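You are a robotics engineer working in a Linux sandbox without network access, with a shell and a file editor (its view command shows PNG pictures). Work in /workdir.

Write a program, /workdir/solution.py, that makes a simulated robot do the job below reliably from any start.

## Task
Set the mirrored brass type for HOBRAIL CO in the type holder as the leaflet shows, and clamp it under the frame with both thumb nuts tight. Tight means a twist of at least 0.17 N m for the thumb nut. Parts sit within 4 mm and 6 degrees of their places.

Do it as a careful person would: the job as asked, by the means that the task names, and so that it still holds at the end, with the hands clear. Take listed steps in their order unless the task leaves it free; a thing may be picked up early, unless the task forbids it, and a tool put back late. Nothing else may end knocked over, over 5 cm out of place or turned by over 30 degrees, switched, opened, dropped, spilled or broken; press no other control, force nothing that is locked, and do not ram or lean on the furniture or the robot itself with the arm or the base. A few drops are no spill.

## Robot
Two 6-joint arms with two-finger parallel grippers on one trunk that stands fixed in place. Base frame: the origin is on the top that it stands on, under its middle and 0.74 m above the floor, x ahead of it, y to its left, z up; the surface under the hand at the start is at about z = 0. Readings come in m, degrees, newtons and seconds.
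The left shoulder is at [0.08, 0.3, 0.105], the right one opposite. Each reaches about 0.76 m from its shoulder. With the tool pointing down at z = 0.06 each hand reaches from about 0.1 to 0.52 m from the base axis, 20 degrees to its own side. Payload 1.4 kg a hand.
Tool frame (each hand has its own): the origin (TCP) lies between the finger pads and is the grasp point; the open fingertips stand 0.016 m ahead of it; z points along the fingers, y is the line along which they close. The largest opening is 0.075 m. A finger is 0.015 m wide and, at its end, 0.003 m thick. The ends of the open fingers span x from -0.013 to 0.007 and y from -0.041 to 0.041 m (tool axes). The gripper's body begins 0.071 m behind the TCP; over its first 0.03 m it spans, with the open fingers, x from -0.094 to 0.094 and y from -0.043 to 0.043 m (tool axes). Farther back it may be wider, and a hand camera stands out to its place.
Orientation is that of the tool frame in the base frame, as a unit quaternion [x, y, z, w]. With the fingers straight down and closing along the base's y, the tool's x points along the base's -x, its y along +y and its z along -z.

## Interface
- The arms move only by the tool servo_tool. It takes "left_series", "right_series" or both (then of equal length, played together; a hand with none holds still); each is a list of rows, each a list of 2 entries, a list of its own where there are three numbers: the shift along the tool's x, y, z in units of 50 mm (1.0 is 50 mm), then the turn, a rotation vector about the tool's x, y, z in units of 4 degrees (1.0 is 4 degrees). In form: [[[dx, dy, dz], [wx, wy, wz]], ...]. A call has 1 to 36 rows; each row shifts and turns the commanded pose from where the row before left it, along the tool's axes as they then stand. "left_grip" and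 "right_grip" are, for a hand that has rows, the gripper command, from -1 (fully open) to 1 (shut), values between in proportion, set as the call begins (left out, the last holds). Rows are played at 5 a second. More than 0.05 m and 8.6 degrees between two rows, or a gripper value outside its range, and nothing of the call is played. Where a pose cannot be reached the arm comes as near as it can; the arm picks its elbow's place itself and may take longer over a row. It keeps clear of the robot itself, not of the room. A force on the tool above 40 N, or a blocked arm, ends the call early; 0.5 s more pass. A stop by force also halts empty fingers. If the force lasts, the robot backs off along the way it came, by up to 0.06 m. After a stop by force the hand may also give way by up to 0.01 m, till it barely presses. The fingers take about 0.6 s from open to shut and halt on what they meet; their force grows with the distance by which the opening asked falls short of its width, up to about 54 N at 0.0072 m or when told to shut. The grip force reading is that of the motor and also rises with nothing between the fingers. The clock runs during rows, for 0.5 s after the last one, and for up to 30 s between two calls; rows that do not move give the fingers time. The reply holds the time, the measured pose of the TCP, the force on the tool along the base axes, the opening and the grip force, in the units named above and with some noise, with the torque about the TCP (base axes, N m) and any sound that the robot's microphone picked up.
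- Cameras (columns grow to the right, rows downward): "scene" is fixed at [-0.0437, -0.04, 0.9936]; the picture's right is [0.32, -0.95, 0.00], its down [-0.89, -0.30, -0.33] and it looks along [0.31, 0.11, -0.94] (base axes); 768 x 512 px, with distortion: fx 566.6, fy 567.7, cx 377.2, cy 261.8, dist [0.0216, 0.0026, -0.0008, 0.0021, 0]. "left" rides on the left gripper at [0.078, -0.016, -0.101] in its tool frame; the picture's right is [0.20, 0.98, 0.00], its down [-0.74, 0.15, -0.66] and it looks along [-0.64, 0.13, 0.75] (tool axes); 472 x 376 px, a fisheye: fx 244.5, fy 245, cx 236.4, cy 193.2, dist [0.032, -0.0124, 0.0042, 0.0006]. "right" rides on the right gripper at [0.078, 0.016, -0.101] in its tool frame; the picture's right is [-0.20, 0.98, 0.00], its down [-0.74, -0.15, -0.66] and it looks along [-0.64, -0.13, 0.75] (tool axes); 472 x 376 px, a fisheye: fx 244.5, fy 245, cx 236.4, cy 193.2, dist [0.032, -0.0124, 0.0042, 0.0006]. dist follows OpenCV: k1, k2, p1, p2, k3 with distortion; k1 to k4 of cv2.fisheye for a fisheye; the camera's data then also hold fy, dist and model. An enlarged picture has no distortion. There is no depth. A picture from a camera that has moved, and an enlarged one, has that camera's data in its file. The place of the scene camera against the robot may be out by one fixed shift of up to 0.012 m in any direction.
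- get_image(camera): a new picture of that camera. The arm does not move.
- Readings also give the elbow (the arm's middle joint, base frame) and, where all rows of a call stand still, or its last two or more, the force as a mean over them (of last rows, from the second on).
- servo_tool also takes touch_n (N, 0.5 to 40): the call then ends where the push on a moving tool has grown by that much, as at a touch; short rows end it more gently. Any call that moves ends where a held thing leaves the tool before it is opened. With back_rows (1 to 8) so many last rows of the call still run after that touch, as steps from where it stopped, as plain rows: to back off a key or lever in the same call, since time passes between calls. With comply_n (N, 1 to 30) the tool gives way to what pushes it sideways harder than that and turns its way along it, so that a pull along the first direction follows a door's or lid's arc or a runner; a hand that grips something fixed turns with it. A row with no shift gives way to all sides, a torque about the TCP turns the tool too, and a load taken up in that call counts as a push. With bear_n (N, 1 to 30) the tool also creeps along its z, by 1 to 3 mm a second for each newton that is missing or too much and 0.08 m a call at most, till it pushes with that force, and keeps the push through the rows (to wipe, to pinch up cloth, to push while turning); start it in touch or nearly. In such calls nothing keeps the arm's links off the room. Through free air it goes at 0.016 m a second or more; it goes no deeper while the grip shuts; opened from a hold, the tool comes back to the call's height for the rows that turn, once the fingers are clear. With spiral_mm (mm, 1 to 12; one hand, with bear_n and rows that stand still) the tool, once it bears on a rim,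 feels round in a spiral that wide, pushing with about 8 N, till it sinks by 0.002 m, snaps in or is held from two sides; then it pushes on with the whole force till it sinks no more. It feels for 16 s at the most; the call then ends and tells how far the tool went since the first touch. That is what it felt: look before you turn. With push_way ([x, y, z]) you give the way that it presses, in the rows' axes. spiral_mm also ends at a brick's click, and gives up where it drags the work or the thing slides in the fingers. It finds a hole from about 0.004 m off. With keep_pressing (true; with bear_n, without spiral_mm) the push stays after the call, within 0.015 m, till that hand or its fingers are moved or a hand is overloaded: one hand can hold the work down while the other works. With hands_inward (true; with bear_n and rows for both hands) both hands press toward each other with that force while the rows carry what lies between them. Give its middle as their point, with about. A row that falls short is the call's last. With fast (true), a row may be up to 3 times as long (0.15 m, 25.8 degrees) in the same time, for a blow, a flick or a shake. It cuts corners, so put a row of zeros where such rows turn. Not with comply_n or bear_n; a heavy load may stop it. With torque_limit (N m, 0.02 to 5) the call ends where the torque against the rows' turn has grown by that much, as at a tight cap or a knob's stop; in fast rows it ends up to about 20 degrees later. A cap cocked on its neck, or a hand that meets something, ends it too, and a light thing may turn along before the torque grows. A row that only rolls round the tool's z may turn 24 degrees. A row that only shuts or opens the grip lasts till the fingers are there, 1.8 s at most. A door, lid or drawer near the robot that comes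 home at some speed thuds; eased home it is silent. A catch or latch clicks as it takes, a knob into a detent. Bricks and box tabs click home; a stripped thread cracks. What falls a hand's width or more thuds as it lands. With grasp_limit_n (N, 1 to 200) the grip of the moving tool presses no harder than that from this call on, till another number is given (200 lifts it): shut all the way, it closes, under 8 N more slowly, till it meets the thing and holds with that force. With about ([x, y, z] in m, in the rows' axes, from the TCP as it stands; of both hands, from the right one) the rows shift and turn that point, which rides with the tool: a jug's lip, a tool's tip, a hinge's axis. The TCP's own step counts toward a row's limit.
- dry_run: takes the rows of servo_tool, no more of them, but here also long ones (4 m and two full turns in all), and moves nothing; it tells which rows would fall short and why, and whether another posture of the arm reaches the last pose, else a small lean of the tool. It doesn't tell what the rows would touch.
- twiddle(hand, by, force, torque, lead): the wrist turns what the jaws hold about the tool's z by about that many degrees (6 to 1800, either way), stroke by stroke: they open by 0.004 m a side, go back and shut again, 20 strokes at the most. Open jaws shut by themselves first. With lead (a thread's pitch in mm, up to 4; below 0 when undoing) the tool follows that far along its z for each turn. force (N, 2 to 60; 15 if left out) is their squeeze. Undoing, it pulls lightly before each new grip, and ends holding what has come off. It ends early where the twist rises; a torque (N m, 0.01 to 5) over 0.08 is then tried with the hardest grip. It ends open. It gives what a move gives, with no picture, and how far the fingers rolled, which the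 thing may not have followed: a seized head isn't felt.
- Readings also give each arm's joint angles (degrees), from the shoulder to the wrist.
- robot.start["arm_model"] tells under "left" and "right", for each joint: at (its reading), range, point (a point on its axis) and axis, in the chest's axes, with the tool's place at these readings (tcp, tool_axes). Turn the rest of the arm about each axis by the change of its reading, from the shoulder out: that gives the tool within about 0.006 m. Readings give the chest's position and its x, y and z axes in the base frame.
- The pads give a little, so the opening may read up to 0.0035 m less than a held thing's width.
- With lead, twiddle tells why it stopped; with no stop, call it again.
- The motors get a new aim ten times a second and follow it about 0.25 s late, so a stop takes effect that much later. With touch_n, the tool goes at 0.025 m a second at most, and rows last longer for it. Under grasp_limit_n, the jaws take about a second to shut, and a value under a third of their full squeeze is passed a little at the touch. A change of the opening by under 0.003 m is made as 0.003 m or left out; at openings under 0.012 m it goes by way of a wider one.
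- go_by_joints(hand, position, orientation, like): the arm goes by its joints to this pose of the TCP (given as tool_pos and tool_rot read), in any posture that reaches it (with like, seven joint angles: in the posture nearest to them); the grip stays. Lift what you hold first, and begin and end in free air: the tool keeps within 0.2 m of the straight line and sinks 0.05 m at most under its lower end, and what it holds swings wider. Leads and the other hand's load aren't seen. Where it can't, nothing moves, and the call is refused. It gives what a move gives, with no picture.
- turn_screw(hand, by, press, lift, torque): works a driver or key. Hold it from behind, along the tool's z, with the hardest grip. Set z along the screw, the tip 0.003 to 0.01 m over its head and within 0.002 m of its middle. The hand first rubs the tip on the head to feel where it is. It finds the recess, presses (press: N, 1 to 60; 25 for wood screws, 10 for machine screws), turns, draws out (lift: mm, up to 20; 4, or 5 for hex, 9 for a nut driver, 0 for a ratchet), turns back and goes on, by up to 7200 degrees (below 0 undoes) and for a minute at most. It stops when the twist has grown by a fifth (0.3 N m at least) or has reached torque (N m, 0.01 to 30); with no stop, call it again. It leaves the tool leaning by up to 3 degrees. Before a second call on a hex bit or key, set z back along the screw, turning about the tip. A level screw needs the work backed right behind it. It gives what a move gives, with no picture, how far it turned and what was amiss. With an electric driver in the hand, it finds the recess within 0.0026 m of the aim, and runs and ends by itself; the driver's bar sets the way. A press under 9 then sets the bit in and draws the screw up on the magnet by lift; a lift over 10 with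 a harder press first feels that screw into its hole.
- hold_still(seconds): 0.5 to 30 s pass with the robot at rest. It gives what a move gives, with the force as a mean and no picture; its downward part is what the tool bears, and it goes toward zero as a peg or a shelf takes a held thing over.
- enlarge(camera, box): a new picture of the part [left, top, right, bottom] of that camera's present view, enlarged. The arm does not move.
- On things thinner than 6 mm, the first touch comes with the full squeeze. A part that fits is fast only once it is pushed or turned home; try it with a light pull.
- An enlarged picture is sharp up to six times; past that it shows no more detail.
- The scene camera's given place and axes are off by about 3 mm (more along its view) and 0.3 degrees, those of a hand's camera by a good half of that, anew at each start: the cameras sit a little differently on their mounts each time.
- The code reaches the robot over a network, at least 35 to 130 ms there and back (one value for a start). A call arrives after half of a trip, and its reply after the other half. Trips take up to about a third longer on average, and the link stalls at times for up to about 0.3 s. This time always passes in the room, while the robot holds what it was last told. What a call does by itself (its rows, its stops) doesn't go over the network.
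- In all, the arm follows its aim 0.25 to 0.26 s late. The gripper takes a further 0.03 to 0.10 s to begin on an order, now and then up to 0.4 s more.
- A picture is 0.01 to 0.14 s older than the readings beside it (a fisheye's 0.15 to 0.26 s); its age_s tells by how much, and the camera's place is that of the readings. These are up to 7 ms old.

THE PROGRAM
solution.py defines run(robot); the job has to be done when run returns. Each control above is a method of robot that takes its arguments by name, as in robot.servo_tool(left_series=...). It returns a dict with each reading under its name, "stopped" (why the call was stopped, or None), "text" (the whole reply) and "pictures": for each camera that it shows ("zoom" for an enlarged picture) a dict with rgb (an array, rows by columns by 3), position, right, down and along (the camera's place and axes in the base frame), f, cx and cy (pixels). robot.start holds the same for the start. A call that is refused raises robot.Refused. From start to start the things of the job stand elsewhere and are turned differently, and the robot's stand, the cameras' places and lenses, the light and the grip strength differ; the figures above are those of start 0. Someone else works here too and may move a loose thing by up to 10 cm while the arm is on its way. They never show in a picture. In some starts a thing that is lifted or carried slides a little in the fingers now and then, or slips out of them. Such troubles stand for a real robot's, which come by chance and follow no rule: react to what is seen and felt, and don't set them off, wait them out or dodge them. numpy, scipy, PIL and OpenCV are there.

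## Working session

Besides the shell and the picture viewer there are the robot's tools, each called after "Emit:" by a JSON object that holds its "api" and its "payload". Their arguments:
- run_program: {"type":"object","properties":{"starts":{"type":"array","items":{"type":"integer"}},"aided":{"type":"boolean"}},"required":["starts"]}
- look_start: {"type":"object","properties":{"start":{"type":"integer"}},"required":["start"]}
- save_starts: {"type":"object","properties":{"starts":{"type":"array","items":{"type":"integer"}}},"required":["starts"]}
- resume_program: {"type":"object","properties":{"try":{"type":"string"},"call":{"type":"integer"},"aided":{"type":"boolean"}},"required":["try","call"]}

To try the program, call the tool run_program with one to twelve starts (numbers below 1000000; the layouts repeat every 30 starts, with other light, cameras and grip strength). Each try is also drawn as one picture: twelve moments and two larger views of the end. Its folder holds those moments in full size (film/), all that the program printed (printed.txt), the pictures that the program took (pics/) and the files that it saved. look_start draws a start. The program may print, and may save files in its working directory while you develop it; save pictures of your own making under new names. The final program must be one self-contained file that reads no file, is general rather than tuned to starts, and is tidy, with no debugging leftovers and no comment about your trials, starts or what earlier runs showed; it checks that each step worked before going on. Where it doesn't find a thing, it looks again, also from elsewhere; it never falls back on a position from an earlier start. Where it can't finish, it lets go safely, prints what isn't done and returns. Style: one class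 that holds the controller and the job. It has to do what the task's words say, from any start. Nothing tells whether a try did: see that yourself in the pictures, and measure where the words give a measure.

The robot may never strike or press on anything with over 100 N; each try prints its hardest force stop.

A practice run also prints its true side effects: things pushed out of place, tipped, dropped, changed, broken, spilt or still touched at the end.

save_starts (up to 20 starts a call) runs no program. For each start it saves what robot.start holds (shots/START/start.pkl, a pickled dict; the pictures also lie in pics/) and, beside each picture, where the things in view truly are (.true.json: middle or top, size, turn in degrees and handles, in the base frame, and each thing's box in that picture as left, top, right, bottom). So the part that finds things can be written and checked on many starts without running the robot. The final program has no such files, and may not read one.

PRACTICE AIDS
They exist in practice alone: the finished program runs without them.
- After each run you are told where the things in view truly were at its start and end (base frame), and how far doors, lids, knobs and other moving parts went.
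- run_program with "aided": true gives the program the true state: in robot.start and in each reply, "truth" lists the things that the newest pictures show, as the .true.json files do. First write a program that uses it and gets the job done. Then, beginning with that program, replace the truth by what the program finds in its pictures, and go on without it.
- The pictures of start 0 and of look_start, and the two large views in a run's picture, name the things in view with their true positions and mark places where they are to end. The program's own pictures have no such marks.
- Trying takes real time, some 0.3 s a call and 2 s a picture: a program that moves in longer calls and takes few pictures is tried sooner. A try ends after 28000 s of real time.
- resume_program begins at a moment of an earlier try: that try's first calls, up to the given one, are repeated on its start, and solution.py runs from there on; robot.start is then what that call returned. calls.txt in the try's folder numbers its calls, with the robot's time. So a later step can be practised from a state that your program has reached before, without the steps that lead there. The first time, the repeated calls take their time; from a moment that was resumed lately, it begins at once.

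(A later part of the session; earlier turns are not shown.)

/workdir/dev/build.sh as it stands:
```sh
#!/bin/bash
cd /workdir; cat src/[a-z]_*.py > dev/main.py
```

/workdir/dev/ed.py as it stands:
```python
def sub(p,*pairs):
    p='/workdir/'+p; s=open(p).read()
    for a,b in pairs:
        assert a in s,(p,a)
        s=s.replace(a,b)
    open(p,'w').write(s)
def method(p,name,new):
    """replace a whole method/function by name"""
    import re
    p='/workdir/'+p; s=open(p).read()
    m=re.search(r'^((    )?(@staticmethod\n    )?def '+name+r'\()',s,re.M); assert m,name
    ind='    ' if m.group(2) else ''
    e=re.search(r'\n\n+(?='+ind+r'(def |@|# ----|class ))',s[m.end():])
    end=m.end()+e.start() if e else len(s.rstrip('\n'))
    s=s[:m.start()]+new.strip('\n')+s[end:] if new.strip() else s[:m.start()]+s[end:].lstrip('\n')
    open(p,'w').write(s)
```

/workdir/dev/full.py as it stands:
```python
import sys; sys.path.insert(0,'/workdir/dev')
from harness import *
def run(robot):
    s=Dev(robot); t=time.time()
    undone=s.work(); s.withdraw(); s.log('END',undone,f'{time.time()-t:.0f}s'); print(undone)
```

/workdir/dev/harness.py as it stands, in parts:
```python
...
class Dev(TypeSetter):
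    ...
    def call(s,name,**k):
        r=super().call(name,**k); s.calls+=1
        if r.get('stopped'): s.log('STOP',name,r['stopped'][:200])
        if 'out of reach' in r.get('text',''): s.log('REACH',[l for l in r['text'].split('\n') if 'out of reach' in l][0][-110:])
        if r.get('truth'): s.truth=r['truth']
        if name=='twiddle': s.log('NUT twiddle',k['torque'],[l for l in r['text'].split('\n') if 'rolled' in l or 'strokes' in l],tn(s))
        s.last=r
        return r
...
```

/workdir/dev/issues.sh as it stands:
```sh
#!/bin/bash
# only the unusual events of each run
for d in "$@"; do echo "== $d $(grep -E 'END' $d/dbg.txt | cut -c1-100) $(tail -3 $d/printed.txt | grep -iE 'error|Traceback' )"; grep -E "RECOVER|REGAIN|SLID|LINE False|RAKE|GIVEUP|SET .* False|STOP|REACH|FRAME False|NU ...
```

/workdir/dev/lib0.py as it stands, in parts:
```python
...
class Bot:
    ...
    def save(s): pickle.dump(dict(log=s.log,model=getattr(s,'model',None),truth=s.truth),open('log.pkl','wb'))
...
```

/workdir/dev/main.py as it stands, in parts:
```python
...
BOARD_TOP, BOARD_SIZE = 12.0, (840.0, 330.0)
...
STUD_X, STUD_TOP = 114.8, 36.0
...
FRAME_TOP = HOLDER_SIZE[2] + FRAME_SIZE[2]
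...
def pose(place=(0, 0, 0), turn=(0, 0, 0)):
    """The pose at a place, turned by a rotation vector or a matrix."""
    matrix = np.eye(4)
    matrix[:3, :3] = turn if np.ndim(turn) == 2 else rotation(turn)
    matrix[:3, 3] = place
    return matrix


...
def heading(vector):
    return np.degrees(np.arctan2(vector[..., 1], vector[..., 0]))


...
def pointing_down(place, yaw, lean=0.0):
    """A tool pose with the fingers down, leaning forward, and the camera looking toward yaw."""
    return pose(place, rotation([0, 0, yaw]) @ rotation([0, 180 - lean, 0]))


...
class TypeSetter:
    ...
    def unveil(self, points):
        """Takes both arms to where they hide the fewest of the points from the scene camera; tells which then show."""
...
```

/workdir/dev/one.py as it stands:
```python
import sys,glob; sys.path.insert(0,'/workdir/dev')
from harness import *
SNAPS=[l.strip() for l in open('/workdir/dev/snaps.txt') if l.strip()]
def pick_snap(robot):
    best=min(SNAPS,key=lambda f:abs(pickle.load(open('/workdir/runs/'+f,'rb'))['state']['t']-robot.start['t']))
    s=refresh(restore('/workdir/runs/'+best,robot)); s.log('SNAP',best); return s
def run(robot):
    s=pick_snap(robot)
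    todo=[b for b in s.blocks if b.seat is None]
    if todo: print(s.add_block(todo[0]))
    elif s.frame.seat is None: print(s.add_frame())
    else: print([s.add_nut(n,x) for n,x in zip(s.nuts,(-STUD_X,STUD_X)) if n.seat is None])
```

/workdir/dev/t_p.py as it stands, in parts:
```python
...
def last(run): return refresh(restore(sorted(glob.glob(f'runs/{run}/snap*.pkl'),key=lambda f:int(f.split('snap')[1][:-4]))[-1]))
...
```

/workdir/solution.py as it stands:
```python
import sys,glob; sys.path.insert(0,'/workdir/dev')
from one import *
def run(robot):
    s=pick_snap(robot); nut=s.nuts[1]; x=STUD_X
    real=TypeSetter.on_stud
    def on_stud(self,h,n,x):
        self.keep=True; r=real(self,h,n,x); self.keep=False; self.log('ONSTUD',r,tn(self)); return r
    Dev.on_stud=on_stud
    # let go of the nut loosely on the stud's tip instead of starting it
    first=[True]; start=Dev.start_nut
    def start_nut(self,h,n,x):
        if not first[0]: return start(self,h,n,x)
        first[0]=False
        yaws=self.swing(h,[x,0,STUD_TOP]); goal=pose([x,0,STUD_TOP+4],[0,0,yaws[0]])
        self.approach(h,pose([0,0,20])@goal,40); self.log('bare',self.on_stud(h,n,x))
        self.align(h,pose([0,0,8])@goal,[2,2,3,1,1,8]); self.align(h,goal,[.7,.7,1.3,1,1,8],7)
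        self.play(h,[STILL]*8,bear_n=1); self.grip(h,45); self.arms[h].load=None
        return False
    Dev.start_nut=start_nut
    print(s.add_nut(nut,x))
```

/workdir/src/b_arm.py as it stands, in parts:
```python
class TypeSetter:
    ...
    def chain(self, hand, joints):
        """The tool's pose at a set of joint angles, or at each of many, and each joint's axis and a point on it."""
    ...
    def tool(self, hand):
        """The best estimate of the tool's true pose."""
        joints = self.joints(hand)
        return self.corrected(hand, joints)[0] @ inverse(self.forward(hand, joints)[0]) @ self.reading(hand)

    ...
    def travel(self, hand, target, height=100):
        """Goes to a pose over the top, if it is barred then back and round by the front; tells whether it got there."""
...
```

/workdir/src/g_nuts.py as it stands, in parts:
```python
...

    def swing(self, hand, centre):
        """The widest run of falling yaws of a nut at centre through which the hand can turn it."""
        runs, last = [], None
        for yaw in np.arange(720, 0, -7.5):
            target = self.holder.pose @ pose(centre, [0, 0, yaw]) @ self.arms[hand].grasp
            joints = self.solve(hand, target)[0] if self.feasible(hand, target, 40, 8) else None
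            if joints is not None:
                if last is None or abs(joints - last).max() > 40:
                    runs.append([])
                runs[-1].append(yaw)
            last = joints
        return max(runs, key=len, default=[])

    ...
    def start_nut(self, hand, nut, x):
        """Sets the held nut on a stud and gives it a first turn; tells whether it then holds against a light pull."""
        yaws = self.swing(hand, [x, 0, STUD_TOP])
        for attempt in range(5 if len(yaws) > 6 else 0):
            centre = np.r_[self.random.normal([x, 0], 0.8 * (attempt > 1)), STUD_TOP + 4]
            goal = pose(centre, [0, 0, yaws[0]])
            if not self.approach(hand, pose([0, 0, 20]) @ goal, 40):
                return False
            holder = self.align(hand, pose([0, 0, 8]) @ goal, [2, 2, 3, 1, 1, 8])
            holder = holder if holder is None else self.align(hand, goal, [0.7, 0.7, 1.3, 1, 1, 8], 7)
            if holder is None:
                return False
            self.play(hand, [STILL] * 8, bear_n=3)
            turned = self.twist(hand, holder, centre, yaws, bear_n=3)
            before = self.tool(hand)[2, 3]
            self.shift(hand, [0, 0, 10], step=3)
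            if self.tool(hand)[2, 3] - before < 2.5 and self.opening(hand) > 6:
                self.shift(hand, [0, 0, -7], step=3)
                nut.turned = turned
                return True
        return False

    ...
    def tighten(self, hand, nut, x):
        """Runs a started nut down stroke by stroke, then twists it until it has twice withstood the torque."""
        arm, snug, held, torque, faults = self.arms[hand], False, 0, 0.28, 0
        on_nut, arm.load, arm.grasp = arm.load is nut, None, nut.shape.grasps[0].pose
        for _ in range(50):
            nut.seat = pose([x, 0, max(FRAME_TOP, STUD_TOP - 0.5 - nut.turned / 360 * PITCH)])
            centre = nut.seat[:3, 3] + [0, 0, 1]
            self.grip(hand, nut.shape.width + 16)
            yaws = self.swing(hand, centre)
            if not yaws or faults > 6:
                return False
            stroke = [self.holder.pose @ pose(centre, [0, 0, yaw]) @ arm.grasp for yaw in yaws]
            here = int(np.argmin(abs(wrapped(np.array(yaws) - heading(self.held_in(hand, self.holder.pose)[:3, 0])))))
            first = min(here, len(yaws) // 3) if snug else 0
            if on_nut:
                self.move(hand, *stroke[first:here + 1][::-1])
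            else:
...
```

```bash
cd /workdir && grep -E "twist|NUT|REACH|STOP|REGAIN|ONSTUD|GIVE|fit x.* nut|SEARCH" runs/060_start39/dbg.txt | cut -c1-130
```

```text
[715 t=1084] 315 fit x2 left nut sc 0.87 sh 0.82 st 0.4 [ 0.2 -1.   1.1  0.2  0.  -0. ] err [-1.12  0.28] yaw 42.8 tz 0.06 tilt 0
[717 t=1092] 317 fit x1 left nut sc 0.89 sh 0.84 st 0.2 [-0.2 -0.5  0.1 -0.2  0.1 -0. ] err [-1.3  -5.87] yaw 42.0 tz 0.081 tilt 0
[719 t=1092] 319 fit x8 left nut sc 0.56 sh 1.00 st 3.8 [  1.6  11.6   4.1 -10.4  -1.5  -0.2] err [0.88 7.03] yaw -32.7 tz 0.081 t
[719 t=1092] ONSTUD False [([114.3, -0.3, 61.5], 156.0, 0), ([-115.7, -0.0, 29.5], 142.0, 0)]
[727 t=1102] GIVEUP left nut w 44.6
[730 t=1104] 324 fit x3 left nut sc 0.85 sh 1.00 st 1.3 [ 0.8 -0.4  5.7 -0.6 -0.6  0.5] err [ 0.08 -5.91] yaw -32.4 tz 0.055 tilt 
[730 t=1104] ONSTUD True [([115.7, 0.0, 35.5], 156.0, 0), ([-114.3, 0.3, 29.5], 142.0, 0)]
[740 t=1122]   twist 173 {'bear_n': 3} [([115.7, 0.0, 35.5], -15.0, 0), ([-114.3, 0.3, 29.5], 142.0, 0)]
[747 t=1143]   twist 247 {'torque_limit': 0.12} [([115.1, -0.8, 34.5], 98.0, 0), ([-114.8, -0.6, 29.5], 142.0, 0)]
[756 t=1165]   twist 247 {'torque_limit': 0.12} [([115.1, -0.8, 33.5], -151.0, 0), ([-114.8, -0.6, 29.5], 142.0, 0)]
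[763 t=1186]   twist 247 {'torque_limit': 0.12} [([114.3, -0.3, 33.5], -36.0, 0), ([-114.8, -0.6, 29.5], 142.0, 0)]
[768 t=1205]   twist 247 {'torque_limit': 0.12} [([114.3, -0.3, 32.5], 80.0, 0), ([-114.8, -0.6, 29.5], 142.0, 0)]
[773 t=1224]   twist 247 {'torque_limit': 0.12} [([114.3, -0.3, 31.5], -166.0, 0), ([-114.3, 0.3, 29.5], 142.0, 0)]
[778 t=1243]   twist 247 {'torque_limit': 0.12} [([114.3, -0.3, 31.5], -53.0, 0), ([-114.3, 0.3, 29.5], 142.0, 0)]
[780 t=1247] REACH  as far as the arm can: row 11 (row 11: the arm would meet the robot's body; short by 0.002 m and 4.0 degrees)
[782 t=1249] REACH ed as far as the arm can: row 1 (row 1: the arm would meet the robot's body; short by 0.002 m and 8.0 degrees)
[784 t=1250] REACH ed as far as the arm can: row 1 (row 1: the arm would meet the robot's body; short by 0.002 m and 8.0 degrees)
[786 t=1251] REACH ed as far as the arm can: row 1 (row 1: the arm would meet the robot's body; short by 0.002 m and 8.0 degrees)
[788 t=1253] REACH ed as far as the arm can: row 1 (row 1: the arm would meet the robot's body; short by 0.002 m and 8.0 degrees)
[797 t=1264] REGAIN True
[807 t=1288]   twist 180 {'torque_limit': 0.12} [([114.3, -0.3, 30.5], 177.0, 0), ([-114.3, 0.3, 29.5], 142.0, 0)]
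[809 t=1292] REACH  as far as the arm can: row 11 (row 11: the arm would meet the robot's body; short by 0.002 m and 4.0 degrees)
[811 t=1294] REACH ed as far as the arm can: row 1 (row 1: the arm would meet the robot's body; short by 0.002 m and 7.0 degrees)
[813 t=1295] REACH ed as far as the arm can: row 1 (row 1: the arm would meet the robot's body; short by 0.002 m and 8.0 degrees)
[815 t=1296] REACH ed as far as the arm can: row 1 (row 1: the arm would meet the robot's body; short by 0.003 m and 8.0 degrees)
[817 t=1298] REACH ed as far as the arm can: row 1 (row 1: the arm would meet the robot's body; short by 0.002 m and 8.0 degrees)
[825 t=1306] REGAIN True
[835 t=1328]   twist 97 {'torque_limit': 0.12} [([114.3, -0.3, 30.5], 146.0, 0), ([-114.3, 0.3, 29.5], 142.0, 0)]
[840 t=1341]   twist 127 {'torque_limit': 0.12} [([114.3, -0.3, 30.5], 21.0, 0), ([-114.3, 0.3, 29.5], 142.0, 0)]
[845 t=1354]   twist 127 {'torque_limit': 0.12} [([114.3, -0.3, 29.5], -105.0, 0), ([-114.3, 0.3, 29.5], 142.0, 0)]
[852 t=1366] STOP servo_tool stopped in row 3 (left hand): the torque grew by the amount asked; the commanded pose is now the meas
[852 t=1366]   twist 5 {'torque_limit': 0.12} [([114.3, -0.3, 29.5], -109.0, 0), ([-114.3, 0.3, 29.5], 142.0, 0)]
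[856 t=1381] STOP twiddle the twist at the wrist rose to the torque asked for
[856 t=1381] NUT twiddle 0.28 ['fingers rolled: 0.0', 'strokes: 2'] [([114.3, -0.3, 29.5], -121.0, 0), ([-114.3, 0.3, 29.5], 142.0
[860 t=1396] STOP twiddle the twist at the wrist rose to the torque asked for
[860 t=1396] NUT twiddle 0.28 ['fingers rolled: 0.0', 'strokes: 2'] [([114.3, -0.3, 29.5], -129.0, 0), ([-114.3, 0.3, 29.5], 142.0
[862 t=1398] NUT True [([114.3, -0.3, 29.5], -129.0, 0), ([-114.3, 0.3, 29.5], 142.0, 0)]
```

```bash
cd /workdir && python3 - <<'E'
import sys; sys.path.insert(0,'dev')
from ed import *
sub('src/g_nuts.py',('''    def swing(self, hand, centre):
        """The widest run of falling yaws of a nut at centre through which the hand can turn it."""''','''    def swing(self, hand, x):
        """The widest run of falling yaws through which the hand can turn a nut all the way down the stud at x."""'''),
('''pose(centre, [0, 0, yaw]) @ self.arms[hand].grasp
            joints = self.solve''','''pose([x, 0, FRAME_TOP - 4], [0, 0, yaw]) @ self.arms[hand].grasp
            joints = self.solve'''),
('self.swing(hand, [x, 0, STUD_TOP])','self.swing(hand, x)'),('self.swing(hand, centre)','self.swing(hand, x)'))
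E
dev/build.sh; cp dev/full.py solution.py
```

```text
(no output)
```

Emit:
{"api": "run_program", "payload": {"starts": [37,39,44,45,46,47,48,49], "aided": true}}

```text
start 37: the program ran to its end; ended at 1565 s after 883 calls; force stops 0; side effects: none; picture: runs/061_start37/film.png
truly, at the start (base frame, m): type holder middle [0.275, 0.04, 0.03], turned -90.0 degrees; letter h block middle [0.282, -0.355, 0.024], turned -123.0 degrees; letter o block middle [0.294, 0.43, 0.024], turned -50.0 degrees; letter b block middle [0.366, -0.282, 0.024], turned -178.0 degrees; letter r block middle [0.362, 0.375, 0.024], turned -96.0 degrees; letter a block middle [0.219, 0.246, 0.024], turned -166.0 degrees; letter i block middle [0.494, -0.078, 0.024], turned -43.0 degrees; letter l block middle [0.459, -0.115, 0.024], turned -114.0 degrees; spacer block middle [0.224, 0.282, 0.024], turned -89.0 degrees; letter c block middle [0.308, -0.267, 0.024], turned -124.0 degrees; letter o block middle [0.461, 0.034, 0.024], turned 138.0 degrees; clamp frame middle [0.38, 0.04, 0.024], turned -90.0 degrees; thumb nut middle [0.433, 0.096, 0.02], turned 19.0 degrees; thumb nut middle [0.461, -0.025, 0.02], turned 138.0 degrees; type board middle [0.345, 0.04, 0.01], turned -90.0 degrees; blue t-shirt middle [0.282, -0.569, 0.032], its own corners (two of the hem, then the upper outer ends) [[0.361, -0.565, 0.001], [0.289, -0.573, 0.001], [0.233, -0.471, 0.001], [0.337, -0.646, 0.001]], the middle of its top edge [0.198, -0.547, 0.005], 20% lying open
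truly, at the end (base frame, m): type holder middle [0.273, 0.039, 0.03], turned -90.0 degrees; letter o block middle [0.274, 0.115, 0.036], turned 90.0 degrees; letter b block middle [0.273, -0.001, 0.036], turned -90.0 degrees; letter r block middle [0.273, 0.015, 0.036], turned -90.0 degrees; letter a block middle [0.273, 0.034, 0.036], turned -90.0 degrees; letter i block middle [0.274, 0.051, 0.036], turned 90.0 degrees; letter l block middle [0.274, 0.064, 0.036], turned -90.0 degrees; spacer block middle [0.274, 0.078, 0.036], turned -90.0 degrees; letter c block middle [0.274, 0.094, 0.036], turned -90.0 degrees; letter o block middle [0.273, -0.019, 0.036], turned 90.0 degrees; clamp frame middle [0.273, 0.04, 0.038], turned -90.0 degrees; thumb nut middle [0.274, 0.154, 0.049], turned -49.0 degrees; thumb nut middle [0.273, -0.075, 0.049], turned 81.0 degrees; blue t-shirt middle [0.282, -0.569, 0.032], its own corners (two of the hem, then the upper outer ends) [[0.361, -0.565, 0.001], [0.289, -0.573, 0.001], [0.233, -0.471, 0.001], [0.337, -0.646, 0.001]], the middle of its top edge [0.198, -0.547, 0.005], 20% lying open
[]

start 39: the program ran to its end; ended at 1386 s after 839 calls; force stops 0; side effects: none; picture: runs/061_start39/film.png
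truly, at the start (base frame, m): type holder middle [0.238, 0.09, 0.03], turned 123.0 degrees; letter h block middle [0.211, -0.15, 0.024], turned -138.0 degrees; letter o block middle [0.327, 0.375, 0.024], turned -95.0 degrees; letter b block middle [0.428, -0.159, 0.024], turned -85.0 degrees; letter r block middle [0.35, 0.454, 0.024], turned 112.0 degrees; letter a block middle [0.256, 0.339, 0.024], turned -4.0 degrees; letter i block middle [0.45, 0.097, 0.024], turned -89.0 degrees; letter l block middle [0.453, -0.068, 0.024], turned 37.0 degrees; spacer block middle [0.191, 0.299, 0.024], turned 56.0 degrees; letter c block middle [0.332, -0.264, 0.024], turned -79.0 degrees; letter o block middle [0.412, 0.284, 0.024], turned 17.0 degrees; clamp frame middle [0.375, 0.094, 0.024], turned -90.0 degrees; thumb nut middle [0.371, 0.267, 0.02], turned -5.0 degrees; thumb nut middle [0.469, 0.021, 0.02], turned -81.0 degrees; type board middle [0.34, 0.094, 0.01], turned -90.0 degrees; blue t-shirt middle [0.282, -0.519, 0.032], its own corners (two of the hem, then the upper outer ends) [[0.361, -0.515, 0.001], [0.289, -0.523, 0.001], [0.233, -0.421, 0.001], [0.337, -0.596, 0.001]], the middle of its top edge [0.198, -0.497, 0.005], 20% lying open
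truly, at the end (base frame, m): type holder middle [0.238, 0.089, 0.03], turned 123.0 degrees; letter h block middle [0.28, 0.024, 0.036], turned 122.0 degrees; letter o block middle [0.197, 0.153, 0.036], turned 123.0 degrees; letter b block middle [0.26, 0.055, 0.036], turned -58.0 degrees; letter r block middle [0.251, 0.069, 0.036], turned -58.0 degrees; letter a block middle [0.241, 0.085, 0.036], turned -58.0 degrees; letter i block middle [0.232, 0.099, 0.036], turned -58.0 degrees; letter l block middle [0.225, 0.11, 0.036], turned -58.0 degrees; spacer block middle [0.217, 0.122, 0.036], turned -58.0 degrees; letter c block middle [0.208, 0.136, 0.036], turned -57.0 degrees; letter o block middle [0.27, 0.04, 0.036], turned -58.0 degrees; clamp frame middle [0.238, 0.088, 0.038], turned -57.0 degrees; thumb nut middle [0.176, 0.186, 0.049], turned -128.0 degrees; thumb nut middle [0.3, -0.008, 0.049], turned 169.0 degrees; blue t-shirt middle [0.282, -0.519, 0.032], its own corners (two of the hem, then the upper outer ends) [[0.361, -0.515, 0.001], [0.289, -0.523, 0.001], [0.233, -0.421, 0.001], [0.337, -0.596, 0.001]], the middle of its top edge [0.198, -0.497, 0.005], 20% lying open
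[]

start 44: the program ran to its end; ended at 2041 s after 1135 calls; force stops 0; side effects: none; picture: runs/061_start44/film.png
truly, at the start (base frame, m): type holder middle [0.211, 0.028, 0.03], turned 62.0 degrees; letter h block middle [0.281, -0.237, 0.024], turned 118.0 degrees; letter o block middle [0.255, 0.401, 0.024], turned -177.0 degrees; letter b block middle [0.354, -0.248, 0.024], turned -65.0 degrees; letter r block middle [0.384, 0.454, 0.024], turned -32.0 degrees; letter a block middle [0.248, 0.337, 0.024], turned 140.0 degrees; letter i block middle [0.386, -0.092, 0.024], turned -128.0 degrees; letter l block middle [0.471, 0.094, 0.024], turned 18.0 degrees; spacer block middle [0.144, 0.273, 0.007], turned 112.0 degrees; letter c block middle [0.201, -0.166, 0.024], turned 58.0 degrees; letter o block middle [0.43, 0.217, 0.024], turned 64.0 degrees; clamp frame middle [0.375, 0.093, 0.024], turned -91.0 degrees; thumb nut middle [0.365, 0.265, 0.02], turned 142.0 degrees; thumb nut middle [0.473, 0.048, 0.02], turned 31.0 degrees; type board middle [0.34, 0.094, 0.01], turned -91.0 degrees; blue t-shirt middle [0.282, -0.519, 0.032], its own corners (two of the hem, then the upper outer ends) [[0.361, -0.515, 0.001], [0.289, -0.523, 0.001], [0.233, -0.421, 0.001], [0.337, -0.596, 0.001]], the middle of its top edge [0.198, -0.497, 0.005], 20% lying open
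truly, at the end (base frame, m): type holder middle [0.211, 0.028, 0.03], turned 62.0 degrees; letter h block middle [0.174, -0.04, 0.036], turned -118.0 degrees; letter o block middle [0.246, 0.094, 0.036], turned 62.0 degrees; letter b block middle [0.192, -0.008, 0.036], turned -118.0 degrees; letter r block middle [0.2, 0.007, 0.036], turned -118.0 degrees; letter a block middle [0.209, 0.024, 0.036], turned -118.0 degrees; letter i block middle [0.217, 0.039, 0.036], turned -118.0 degrees; letter l block middle [0.223, 0.05, 0.036], turned -118.0 degrees; spacer block middle [0.23, 0.062, 0.036], turned 62.0 degrees; letter c block middle [0.238, 0.077, 0.036], turned -118.0 degrees; letter o block middle [0.184, -0.023, 0.036], turned 62.0 degrees; clamp frame middle [0.211, 0.028, 0.038], turned -118.0 degrees; thumb nut middle [0.265, 0.129, 0.049], turned -156.0 degrees; thumb nut middle [0.157, -0.073, 0.049], turned -41.0 degrees; blue t-shirt middle [0.282, -0.519, 0.032], its own corners (two of the hem, then the upper outer ends) [[0.361, -0.515, 0.001], [0.289, -0.523, 0.001], [0.233, -0.421, 0.001], [0.337, -0.596, 0.001]], the middle of its top edge [0.198, -0.497, 0.005], 20% lying open
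[]

start 45: the program ran to its end; ended at 1416 s after 800 calls; force stops 0; side effects: none; picture: runs/061_start45/film.png
truly, at the start (base frame, m): type holder middle [0.261, 0.118, 0.03], turned -94.0 degrees; letter h block middle [0.311, -0.132, 0.024], turned 77.0 degrees; letter o block middle [0.228, 0.502, 0.024], turned -98.0 degrees; letter b block middle [0.404, -0.132, 0.024], turned -103.0 degrees; letter r block middle [0.422, 0.538, 0.024], turned 89.0 degrees; letter a block middle [0.223, 0.405, 0.024], turned 50.0 degrees; letter i block middle [0.328, -0.001, 0.024], turned 173.0 degrees; letter l block middle [0.402, 0.028, 0.024], turned -116.0 degrees; spacer block middle [0.29, 0.435, 0.024], turned -90.0 degrees; letter c block middle [0.276, -0.092, 0.024], turned 29.0 degrees; letter o block middle [0.464, 0.271, 0.024], turned -144.0 degrees; clamp frame middle [0.38, 0.19, 0.024], turned -90.0 degrees; thumb nut middle [0.455, 0.167, 0.02], turned -157.0 degrees; thumb nut middle [0.393, -0.027, 0.02], turned -47.0 degrees; type board middle [0.345, 0.19, 0.01], turned -90.0 degrees; blue t-shirt middle [0.282, -0.419, 0.032], its own corners (two of the hem, then the upper outer ends) [[0.361, -0.415, 0.001], [0.289, -0.423, 0.001], [0.233, -0.321, 0.001], [0.337, -0.496, 0.001]], the middle of its top edge [0.198, -0.397, 0.005], 20% lying open
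truly, at the end (base frame, m): type holder middle [0.261, 0.118, 0.03], turned -93.0 degrees; letter h block middle [0.256, 0.04, 0.036], turned 87.0 degrees; letter o block middle [0.265, 0.194, 0.036], turned 86.0 degrees; letter b block middle [0.259, 0.078, 0.036], turned -93.0 degrees; letter r block middle [0.259, 0.094, 0.036], turned -93.0 degrees; letter a block middle [0.261, 0.113, 0.036], turned -93.0 degrees; letter i block middle [0.262, 0.13, 0.036], turned 87.0 degrees; letter l block middle [0.262, 0.143, 0.036], turned -93.0 degrees; spacer block middle [0.263, 0.157, 0.036], turned 87.0 degrees; letter c block middle [0.264, 0.173, 0.036], turned -93.0 degrees; letter o block middle [0.257, 0.06, 0.036], turned 87.0 degrees; clamp frame middle [0.261, 0.118, 0.038], turned -93.0 degrees; thumb nut middle [0.267, 0.233, 0.049], turned 139.0 degrees; thumb nut middle [0.254, 0.003, 0.049], turned -100.0 degrees; blue t-shirt middle [0.282, -0.419, 0.032], its own corners (two of the hem, then the upper outer ends) [[0.361, -0.415, 0.001], [0.289, -0.423, 0.001], [0.233, -0.321, 0.001], [0.337, -0.496, 0.001]], the middle of its top edge [0.198, -0.397, 0.005], 20% lying open; type board middle [0.345, 0.19, 0.01], turned -90.0 degrees
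[]

start 46: the program ran to its end; ended at 1736 s after 993 calls; force stops 0; side effects: none; picture: runs/061_start46/film.png
truly, at the start (base frame, m): type holder middle [0.141, -0.052, 0.03], turned 87.0 degrees; letter h block middle [0.147, -0.212, 0.024], turned -111.0 degrees; letter o block middle [0.169, 0.356, 0.024], turned 59.0 degrees; letter b block middle [0.382, -0.17, 0.024], turned 2.0 degrees; letter r block middle [0.29, 0.314, 0.024], turned -76.0 degrees; letter a block middle [0.188, 0.31, 0.024], turned -121.0 degrees; letter i block middle [0.432, -0.074, 0.024], turned -63.0 degrees; letter l block middle [0.331, -0.065, 0.024], turned 117.0 degrees; spacer block middle [0.24, 0.335, 0.024], turned -90.0 degrees; letter c block middle [0.274, -0.261, 0.024], turned 75.0 degrees; letter o block middle [0.398, 0.128, 0.024], turned 174.0 degrees; clamp frame middle [0.33, 0.09, 0.024], turned -90.0 degrees; thumb nut middle [0.418, 0.179, 0.02], turned -112.0 degrees; thumb nut middle [0.417, 0.052, 0.02], turned -55.0 degrees; type board middle [0.295, 0.09, 0.01], turned -90.0 degrees; type leaflet middle [0.573, 0.074, 0.133], turned -90.0 degrees
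truly, at the end (base frame, m): type holder middle [0.141, -0.052, 0.03], turned 87.0 degrees; letter h block middle [0.136, -0.13, 0.036], turned -93.0 degrees; letter o block middle [0.145, 0.024, 0.036], turned -93.0 degrees; letter b block middle [0.138, -0.092, 0.036], turned -93.0 degrees; letter r block middle [0.139, -0.076, 0.036], turned -93.0 degrees; letter a block middle [0.14, -0.057, 0.036], turned -93.0 degrees; letter i block middle [0.141, -0.04, 0.036], turned 87.0 degrees; letter l block middle [0.142, -0.027, 0.036], turned -93.0 degrees; spacer block middle [0.143, -0.013, 0.036], turned 87.0 degrees; letter c block middle [0.143, 0.003, 0.036], turned -93.0 degrees; letter o block middle [0.137, -0.11, 0.036], turned 87.0 degrees; clamp frame middle [0.141, -0.052, 0.038], turned -93.0 degrees; thumb nut middle [0.147, 0.063, 0.049], turned 92.0 degrees; thumb nut middle [0.135, -0.167, 0.049], turned 32.0 degrees; blue t-shirt middle [0.232, -0.519, 0.032], its own corners (two of the hem, then the upper outer ends) [[0.311, -0.515, 0.001], [0.239, -0.523, 0.001], [0.183, -0.421, 0.001], [0.287, -0.596, 0.001]], the middle of its top edge [0.148, -0.497, 0.005], 20% lying open
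[]

start 47: the program ran to its end; ended at 1686 s after 940 calls; force stops 0; side effects: none; picture: runs/061_start47/film.png
truly, at the start (base frame, m): type holder middle [0.275, 0.09, 0.03], turned -90.0 degrees; letter h block middle [0.237, -0.241, 0.024], turned 126.0 degrees; letter o block middle [0.299, 0.45, 0.024], turned 91.0 degrees; letter b block middle [0.394, -0.215, 0.024], turned -155.0 degrees; letter r block middle [0.451, 0.366, 0.024], turned 162.0 degrees; letter a block middle [0.151, 0.267, 0.011], turned -73.0 degrees; letter i block middle [0.452, -0.044, 0.024], turned -74.0 degrees; letter l block middle [0.44, 0.07, 0.024], turned 96.0 degrees; spacer block middle [0.232, 0.34, 0.024], turned 108.0 degrees; letter c block middle [0.216, -0.177, 0.024], turned 107.0 degrees; letter o block middle [0.461, 0.258, 0.024], turned -30.0 degrees; clamp frame middle [0.38, 0.09, 0.024], turned -90.0 degrees; thumb nut middle [0.491, 0.147, 0.02], turned -9.0 degrees; thumb nut middle [0.346, -0.099, 0.02], turned -128.0 degrees; type board middle [0.345, 0.09, 0.01], turned -90.0 degrees; blue t-shirt middle [0.282, -0.519, 0.032], its own corners (two of the hem, then the upper outer ends) [[0.361, -0.515, 0.001], [0.289, -0.523, 0.001], [0.233, -0.421, 0.001], [0.337, -0.596, 0.001]], the middle of its top edge [0.198, -0.497, 0.005], 20% lying open
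truly, at the end (base frame, m): type holder middle [0.274, 0.089, 0.03], turned -90.0 degrees; letter h block middle [0.274, 0.012, 0.036], turned -90.0 degrees; letter o block middle [0.275, 0.164, 0.036], turned -91.0 degrees; letter b block middle [0.274, 0.049, 0.036], turned -90.0 degrees; letter r block middle [0.274, 0.065, 0.036], turned -90.0 degrees; letter a block middle [0.274, 0.084, 0.036], turned -90.0 degrees; letter i block middle [0.274, 0.101, 0.036], turned -90.0 degrees; letter l block middle [0.274, 0.114, 0.036], turned -90.0 degrees; spacer block middle [0.274, 0.128, 0.036], turned 90.0 degrees; letter c block middle [0.274, 0.144, 0.036], turned -91.0 degrees; letter o block middle [0.274, 0.031, 0.036], turned -90.0 degrees; clamp frame middle [0.274, 0.09, 0.038], turned -90.0 degrees; thumb nut middle [0.275, 0.204, 0.049], turned 74.0 degrees; thumb nut middle [0.273, -0.025, 0.049], turned 173.0 degrees; blue t-shirt middle [0.282, -0.52, 0.031], its own corners (two of the hem, then the upper outer ends) [[0.361, -0.515, 0.001], [0.289, -0.523, 0.001], [0.233, -0.421, 0.001], [0.337, -0.596, 0.001]], the middle of its top edge [0.198, -0.497, 0.005], 20% lying open
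[]

start 48: the program ran to its end; ended at 1383 s after 809 calls; force stops 0; side effects: none; picture: runs/061_start48/film.png
truly, at the start (base frame, m): type holder middle [0.236, 0.117, 0.03], turned 90.0 degrees; letter h block middle [0.325, -0.237, 0.024], turned -13.0 degrees; letter o block middle [0.316, 0.438, 0.024], turned 35.0 degrees; letter b block middle [0.465, -0.207, 0.024], turned 84.0 degrees; letter r block middle [0.366, 0.399, 0.024], turned 83.0 degrees; letter a block middle [0.22, 0.333, 0.024], turned -79.0 degrees; letter i block middle [0.316, -0.124, 0.024], turned -169.0 degrees; letter l block middle [0.33, 0.189, 0.024], turned 38.0 degrees; spacer block middle [0.29, 0.335, 0.024], turned -90.0 degrees; letter c block middle [0.191, -0.168, 0.024], turned 178.0 degrees; letter o block middle [0.477, 0.218, 0.024], turned 8.0 degrees; clamp frame middle [0.38, 0.09, 0.024], turned -90.0 degrees; thumb nut middle [0.406, 0.246, 0.02], turned -80.0 degrees; thumb nut middle [0.436, 0.093, 0.02], turned -27.0 degrees; type board middle [0.345, 0.09, 0.01], turned -90.0 degrees; blue t-shirt middle [0.282, -0.519, 0.032], its own corners (two of the hem, then the upper outer ends) [[0.361, -0.515, 0.001], [0.289, -0.523, 0.001], [0.233, -0.421, 0.001], [0.337, -0.596, 0.001]], the middle of its top edge [0.198, -0.497, 0.005], 20% lying open
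truly, at the end (base frame, m): type holder middle [0.235, 0.116, 0.03], turned 90.0 degrees; letter h block middle [0.235, 0.039, 0.036], turned 90.0 degrees; letter o block middle [0.235, 0.192, 0.036], turned -90.0 degrees; letter b block middle [0.235, 0.076, 0.036], turned -90.0 degrees; letter r block middle [0.235, 0.092, 0.036], turned -90.0 degrees; letter a block middle [0.234, 0.111, 0.036], turned -90.0 degrees; letter i block middle [0.234, 0.128, 0.036], turned -90.0 degrees; letter l block middle [0.235, 0.142, 0.036], turned -90.0 degrees; spacer block middle [0.234, 0.155, 0.036], turned 90.0 degrees; letter c block middle [0.235, 0.171, 0.036], turned -90.0 degrees; letter o block middle [0.235, 0.058, 0.036], turned -90.0 degrees; clamp frame middle [0.235, 0.117, 0.038], turned -90.0 degrees; thumb nut middle [0.235, 0.231, 0.049], turned 16.0 degrees; thumb nut middle [0.235, 0.002, 0.049], turned -149.0 degrees; blue t-shirt middle [0.282, -0.519, 0.032], its own corners (two of the hem, then the upper outer ends) [[0.361, -0.515, 0.001], [0.289, -0.523, 0.001], [0.233, -0.421, 0.001], [0.337, -0.596, 0.001]], the middle of its top edge [0.198, -0.497, 0.005], 20% lying open
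[]

start 49: the program ran to its end; ended at 1932 s after 1126 calls; force stops 0; side effects: none; picture: runs/061_start49/film.png
truly, at the start (base frame, m): type holder middle [0.22, 0.002, 0.03], turned 109.0 degrees; letter h block middle [0.308, -0.234, 0.024], turned -157.0 degrees; letter o block middle [0.309, 0.467, 0.024], turned 119.0 degrees; letter b block middle [0.37, -0.168, 0.024], turned -114.0 degrees; letter r block middle [0.384, 0.442, 0.024], turned 12.0 degrees; letter a block middle [0.201, 0.324, 0.024], turned 46.0 degrees; letter i block middle [0.355, -0.127, 0.024], turned 155.0 degrees; letter l block middle [0.445, 0.008, 0.024], turned 110.0 degrees; spacer block middle [0.255, 0.307, 0.024], turned -164.0 degrees; letter c block middle [0.255, -0.257, 0.024], turned 81.0 degrees; letter o block middle [0.311, 0.186, 0.024], turned 177.0 degrees; clamp frame middle [0.362, 0.084, 0.024], turned -90.0 degrees; thumb nut middle [0.46, 0.302, 0.02], turned 176.0 degrees; thumb nut middle [0.321, -0.072, 0.02], turned -5.0 degrees; type board middle [0.327, 0.084, 0.01], turned -90.0 degrees; blue t-shirt middle [0.282, -0.519, 0.032], its own corners (two of the hem, then the upper outer ends) [[0.361, -0.515, 0.001], [0.289, -0.523, 0.001], [0.233, -0.421, 0.001], [0.337, -0.596, 0.001]], the middle of its top edge [0.198, -0.497, 0.005], 20% lying open
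truly, at the end (base frame, m): type holder middle [0.219, 0.002, 0.03], turned 109.0 degrees; letter h block middle [0.244, -0.071, 0.036], turned -71.0 degrees; letter o block middle [0.195, 0.075, 0.036], turned 109.0 degrees; letter b block middle [0.233, -0.036, 0.036], turned -71.0 degrees; letter r block middle [0.227, -0.021, 0.036], turned -71.0 degrees; letter a block middle [0.221, -0.002, 0.036], turned -71.0 degrees; letter i block middle [0.216, 0.014, 0.036], turned -71.0 degrees; letter l block middle [0.211, 0.026, 0.036], turned -71.0 degrees; spacer block middle [0.207, 0.039, 0.036], turned 109.0 degrees; letter c block middle [0.202, 0.055, 0.036], turned -72.0 degrees; letter o block middle [0.239, -0.053, 0.036], turned 109.0 degrees; clamp frame middle [0.22, 0.002, 0.038], turned -71.0 degrees; thumb nut middle [0.182, 0.111, 0.049], turned -135.0 degrees; thumb nut middle [0.257, -0.106, 0.049], turned 127.0 degrees; blue t-shirt middle [0.282, -0.519, 0.032], its own corners (two of the hem, then the upper outer ends) [[0.361, -0.515, 0.001], [0.289, -0.523, 0.001], [0.233, -0.421, 0.001], [0.337, -0.596, 0.001]], the middle of its top edge [0.198, -0.497, 0.005], 20% lying open
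[]
```

```bash
cd /workdir; cat > dev/boards.py <<'E'
import sys,glob; sys.path.insert(0,'dev')
from harness import *
for d in sys.argv[1:]:
    fs=sorted(glob.glob(d+'/snap*.pkl'),key=lambda f:int(f.split('snap')[-1][:-4]))
    if not fs: continue
    s=pickle.load(open(fs[0],'rb')); b=[t for t in s['truth0'] or [] if t['name']=='type board']
    if b: print(d.split('start')[-1],(s['board'][:2,3]-np.array(b[0]['centre'][:2])*1000).round(),round((heading(s['board'][:3,0])-b[0]['yaw']+90)%180-90,1),end=' | ')
print()
E
python3 dev/boards.py runs/061_*; N=8 W=110 dev/issues.sh runs/061_*
```

```text
37 [-10.  -5.] 0.2 | 39 [ -4. -19.] 0.2 | 44 [ 4. -0.] 0.4 | 45 [-5.  7.] 0.3 | 46 [-8. -0.] -0.0 | 47 [-3.  2.] -0.1 | 48 [-0.  3.] -0.5 | 49 [2. 8.] -0.2 | 
== runs/061_start37 [883 t=1565] END [] 1136s 
[400 t=667] SET I right False
[403 t=670] SET I right False
[403 t=670] GIVEUP right I w 17.7
[448 t=734] GIVEUP right L w 32.9
== runs/061_start39 [839 t=1386] END [] 1019s 
== runs/061_start44 [1135 t=2041] END [] 1402s 
[237 t=481] SEARCHED False 314s [('H', (288, -240, 1)), ('O', (434, 221, 1)), ('B', (360, -250, 1)), ('R', (38
[650 t=1075] PLAN _ [159 273 6] None 19.8s
[668 t=1112] GIVEUP left _ w 21.1
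[676 t=1128] RAKE drawn out True
[693 t=1148] GIVEUP left _ w 21.1
== runs/061_start45 [800 t=1416] END [] 1024s 
[1 t=3] STOP servo_tool stopped in row 12 (right hand): the arm was blocked (forearm on something outside); th
[79 t=162] STOP servo_tool stopped in row 21 (right hand): the arm was blocked (forearm on something outside);
[81 t=166] STOP servo_tool stopped in row 7 (right hand): the arm was blocked (forearm on something outside); 
[84 t=169] STOP servo_tool stopped in row 6 (right hand): the arm was blocked (forearm on something outside); 
[86 t=172] STOP servo_tool stopped in row 7 (right hand): the arm was blocked (forearm on something outside); 
== runs/061_start46 [993 t=1736] END [] 1210s 
[1 t=5] STOP servo_tool stopped in row 18 (right hand): the arm was blocked (forearm on something outside); th
[68 t=161] STOP servo_tool stopped in row 2 (right hand): the arm was blocked (forearm on something outside); 
[718 t=1136] GIVEUP right nut w 37.0
== runs/061_start47 [940 t=1686] END [] 1211s 
[211 t=392] GIVEUP right B w 31.6
[308 t=524] PLAN A [160 275 12] None 24.0s
[319 t=558] GIVEUP left _ w 17.9
[326 t=567] PLAN A [160 275 12] None 28.3s
[344 t=608] GIVEUP left A w 21.5
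[347 t=617] load False w 21.5 F 26.5 in tool [-13.55 4.55 10.11] 
[352 t=624] RAKE drawn out True
== runs/061_start48 [809 t=1383] END [] 999s 
[277 t=454] REACH as the arm can: row 1 (row 1: the arm can't take that pose from this posture; short by 0.0 m
[340 t=538] SET I right False
[359 t=558] SET I right False
[359 t=558] GIVEUP right I w 17.6
[482 t=731] GIVEUP left C w 32.1
== runs/061_start49 [1126 t=1932] END [] 1356s 
[233 t=454] SEARCHED False 310s [('H', (314, -226, 1)), ('O', (316, 194, 1)), ('B', (377, -159, 1)), ('R', (38
[237 t=463] GIVEUP right H w 33.0
```

```bash
cd /workdir && grep -l "was blocked" runs/*/dbg.txt; grep "STOP" runs/061_start45/dbg.txt | grep blocked | cut -c1-250;  grep blocked runs/061_start46/dbg.txt | cut -c1-250; ls runs/061_start45/pics | head -20; ls runs/061_start45/film; python3 - <<'E'
from PIL import Image
import glob
ims=[Image.open(f).convert('RGB').resize((600,400)) for f in ['runs/061_start45/pics/000_scene.png',sorted(glob.glob('runs/061_start45/pics/*zoom.png'))[0],'runs/061_start46/pics/000_scene.png',sorted(glob.glob('runs/061_start46/pics/*zoom.png'))[0]]]
c=Image.new('RGB',(1200,800))
for i,m in enumerate(ims): c.paste(m,(600*(i%2),400*(i//2)))
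c.save('dev/a.png')
E
```

```text
runs/061_start45/dbg.txt
runs/061_start46/dbg.txt
[1 t=3] STOP servo_tool stopped in row 12 (right hand): the arm was blocked (forearm on something outside); the commanded pose is now the measured one
[79 t=162] STOP servo_tool stopped in row 21 (right hand): the arm was blocked (forearm on something outside); the commanded pose is now the measured one
[81 t=166] STOP servo_tool stopped in row 7 (right hand): the arm was blocked (forearm on something outside); the commanded pose is now the measured one
[84 t=169] STOP servo_tool stopped in row 6 (right hand): the arm was blocked (forearm on something outside); the commanded pose is now the measured one
[86 t=172] STOP servo_tool stopped in row 7 (right hand): the arm was blocked (forearm on something outside); the commanded pose is now the measured one
[1 t=5] STOP servo_tool stopped in row 18 (right hand): the arm was blocked (forearm on something outside); the commanded pose is now the measured one
[68 t=161] STOP servo_tool stopped in row 2 (right hand): the arm was blocked (forearm on something outside); the commanded pose is now the measured one
000_left.json
000_left.png
000_right.json
000_right.png
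000_scene.json
000_scene.png
004_zoom.json
004_zoom.png
008_zoom.json
008_zoom.png
011_zoom.json
011_zoom.png
015_zoom.json
015_zoom.png
016_zoom.json
016_zoom.png
017_zoom.json
017_zoom.png
018_zoom.json
018_zoom.png
00_0s.png
01_46s.png
02_95s.png
03_137s.png
04_212s.png
05_307s.png
06_487s.png
07_670s.png
08_882s.png
09_1037s.png
10_1212s.png
11_1416s.png
```

View /workdir/dev/a.png

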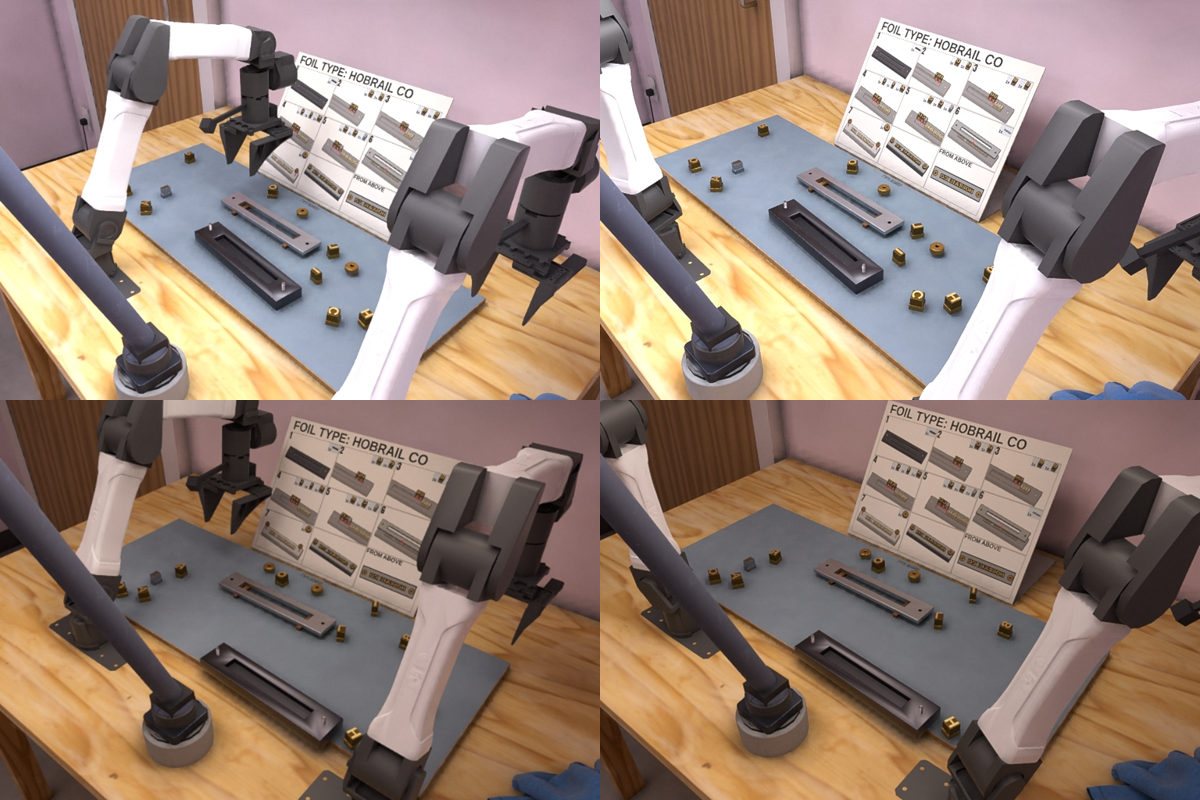

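```bash
cd /workdir && python3 - <<'E'
from PIL import Image
a=Image.open('runs/061_start45/film.png'); print(a.size)
a.convert('RGB').resize((1300,int(a.height*1300/a.width))).save('dev/a.png')
E
cat runs/061_start45/pics/004_zoom.json | head -c 600
```

```text
(1280, 1000)
{"position": [-0.2079, -0.5144, 0.6416], "right": [0.7343, -0.6788, 0.0], "down": [-0.3583, -0.3876, -0.8494], "along": [0.5765, 0.6237, -0.5278], "f": 741.4, "cx": 353.1, "cy": 231.3, "age_s": 0.103}
```

View /workdir/dev/a.png

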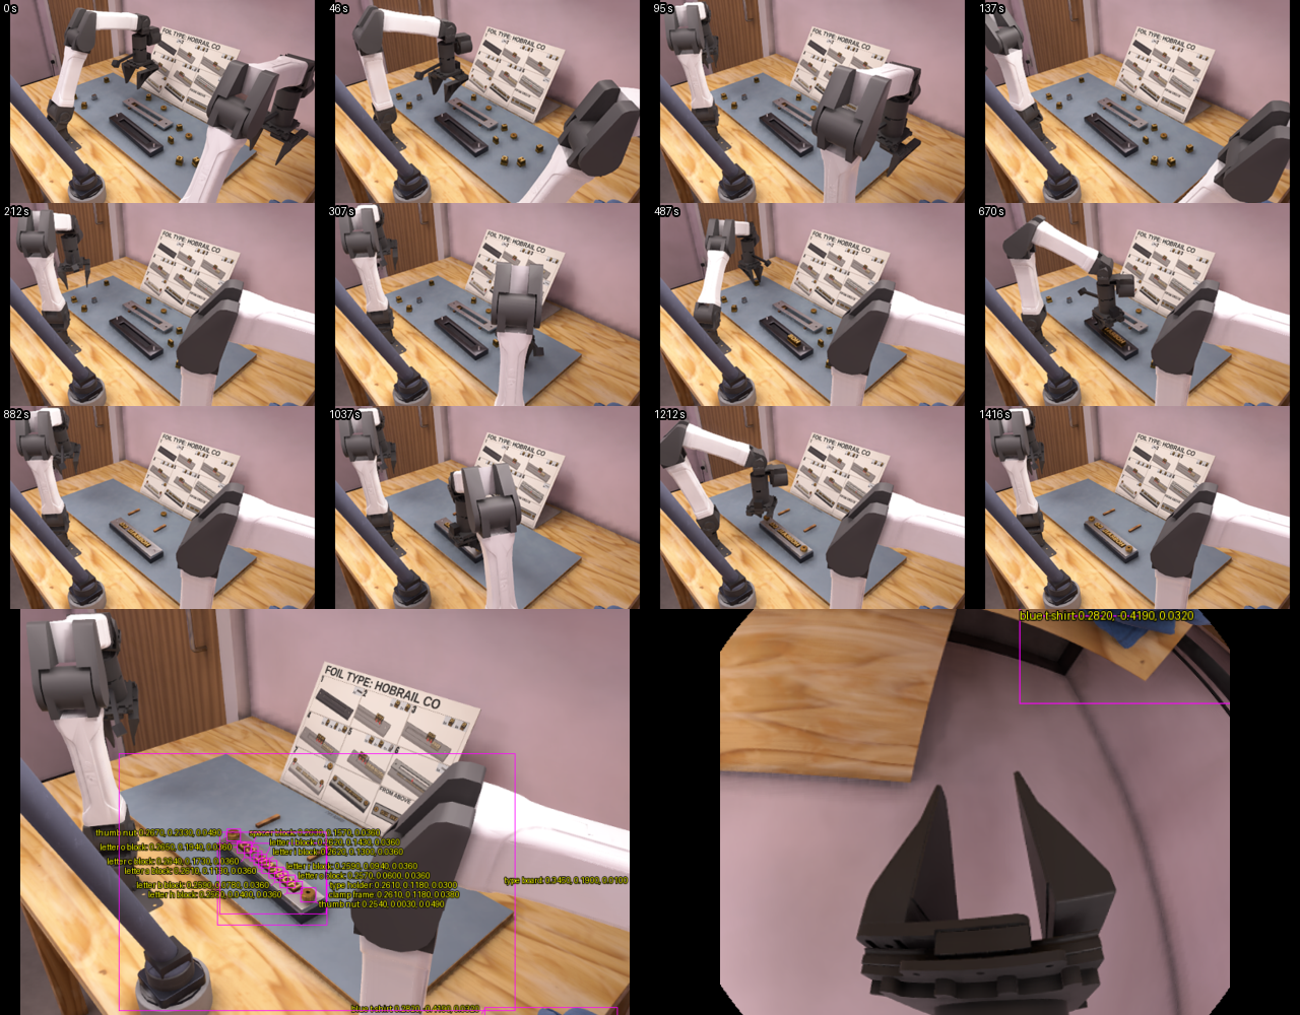

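```bash
cd /workdir && cat > dev/blk.py <<'E'
import sys; sys.path.insert(0,'/workdir/dev')
from harness import *
def run(robot):
    s=Dev(robot); h='right'
    park=s.park
    def p(hand,target=None):
        park(hand,target); print(hand,target[:3,3].round(),'->',s.tool(hand)[:3,3].round(),s.joints(hand).round(),s.state[hand+'_elbow'],s.state['stopped'],s.state[hand+'_force'])
        if s.state['stopped']: print(s.chain(hand,s.joints(hand))[2].round(), s.last['text'][:300])
    s.park=p
    unseen=np.array(list(itertools.product(range(130,520,30),range(-450,550,30),[BOARD_TOP])))
    s.unveil(unseen)
    for k,(place,yaw,lean) in enumerate([([330,-300,260],-45,70),([300,-330,300],-30,95)]):
        s.travel(h,pointing_down(place,yaw,lean),200); print(s.tool(h)[:3,3].round(),s.state['stopped'])
        Image.fromarray(s.call('get_image',camera='right')['pictures']['right']['rgb']).save(f'look{k}.png')
E
cp dev/blk.py solution.py
```

```text
(no output)
```

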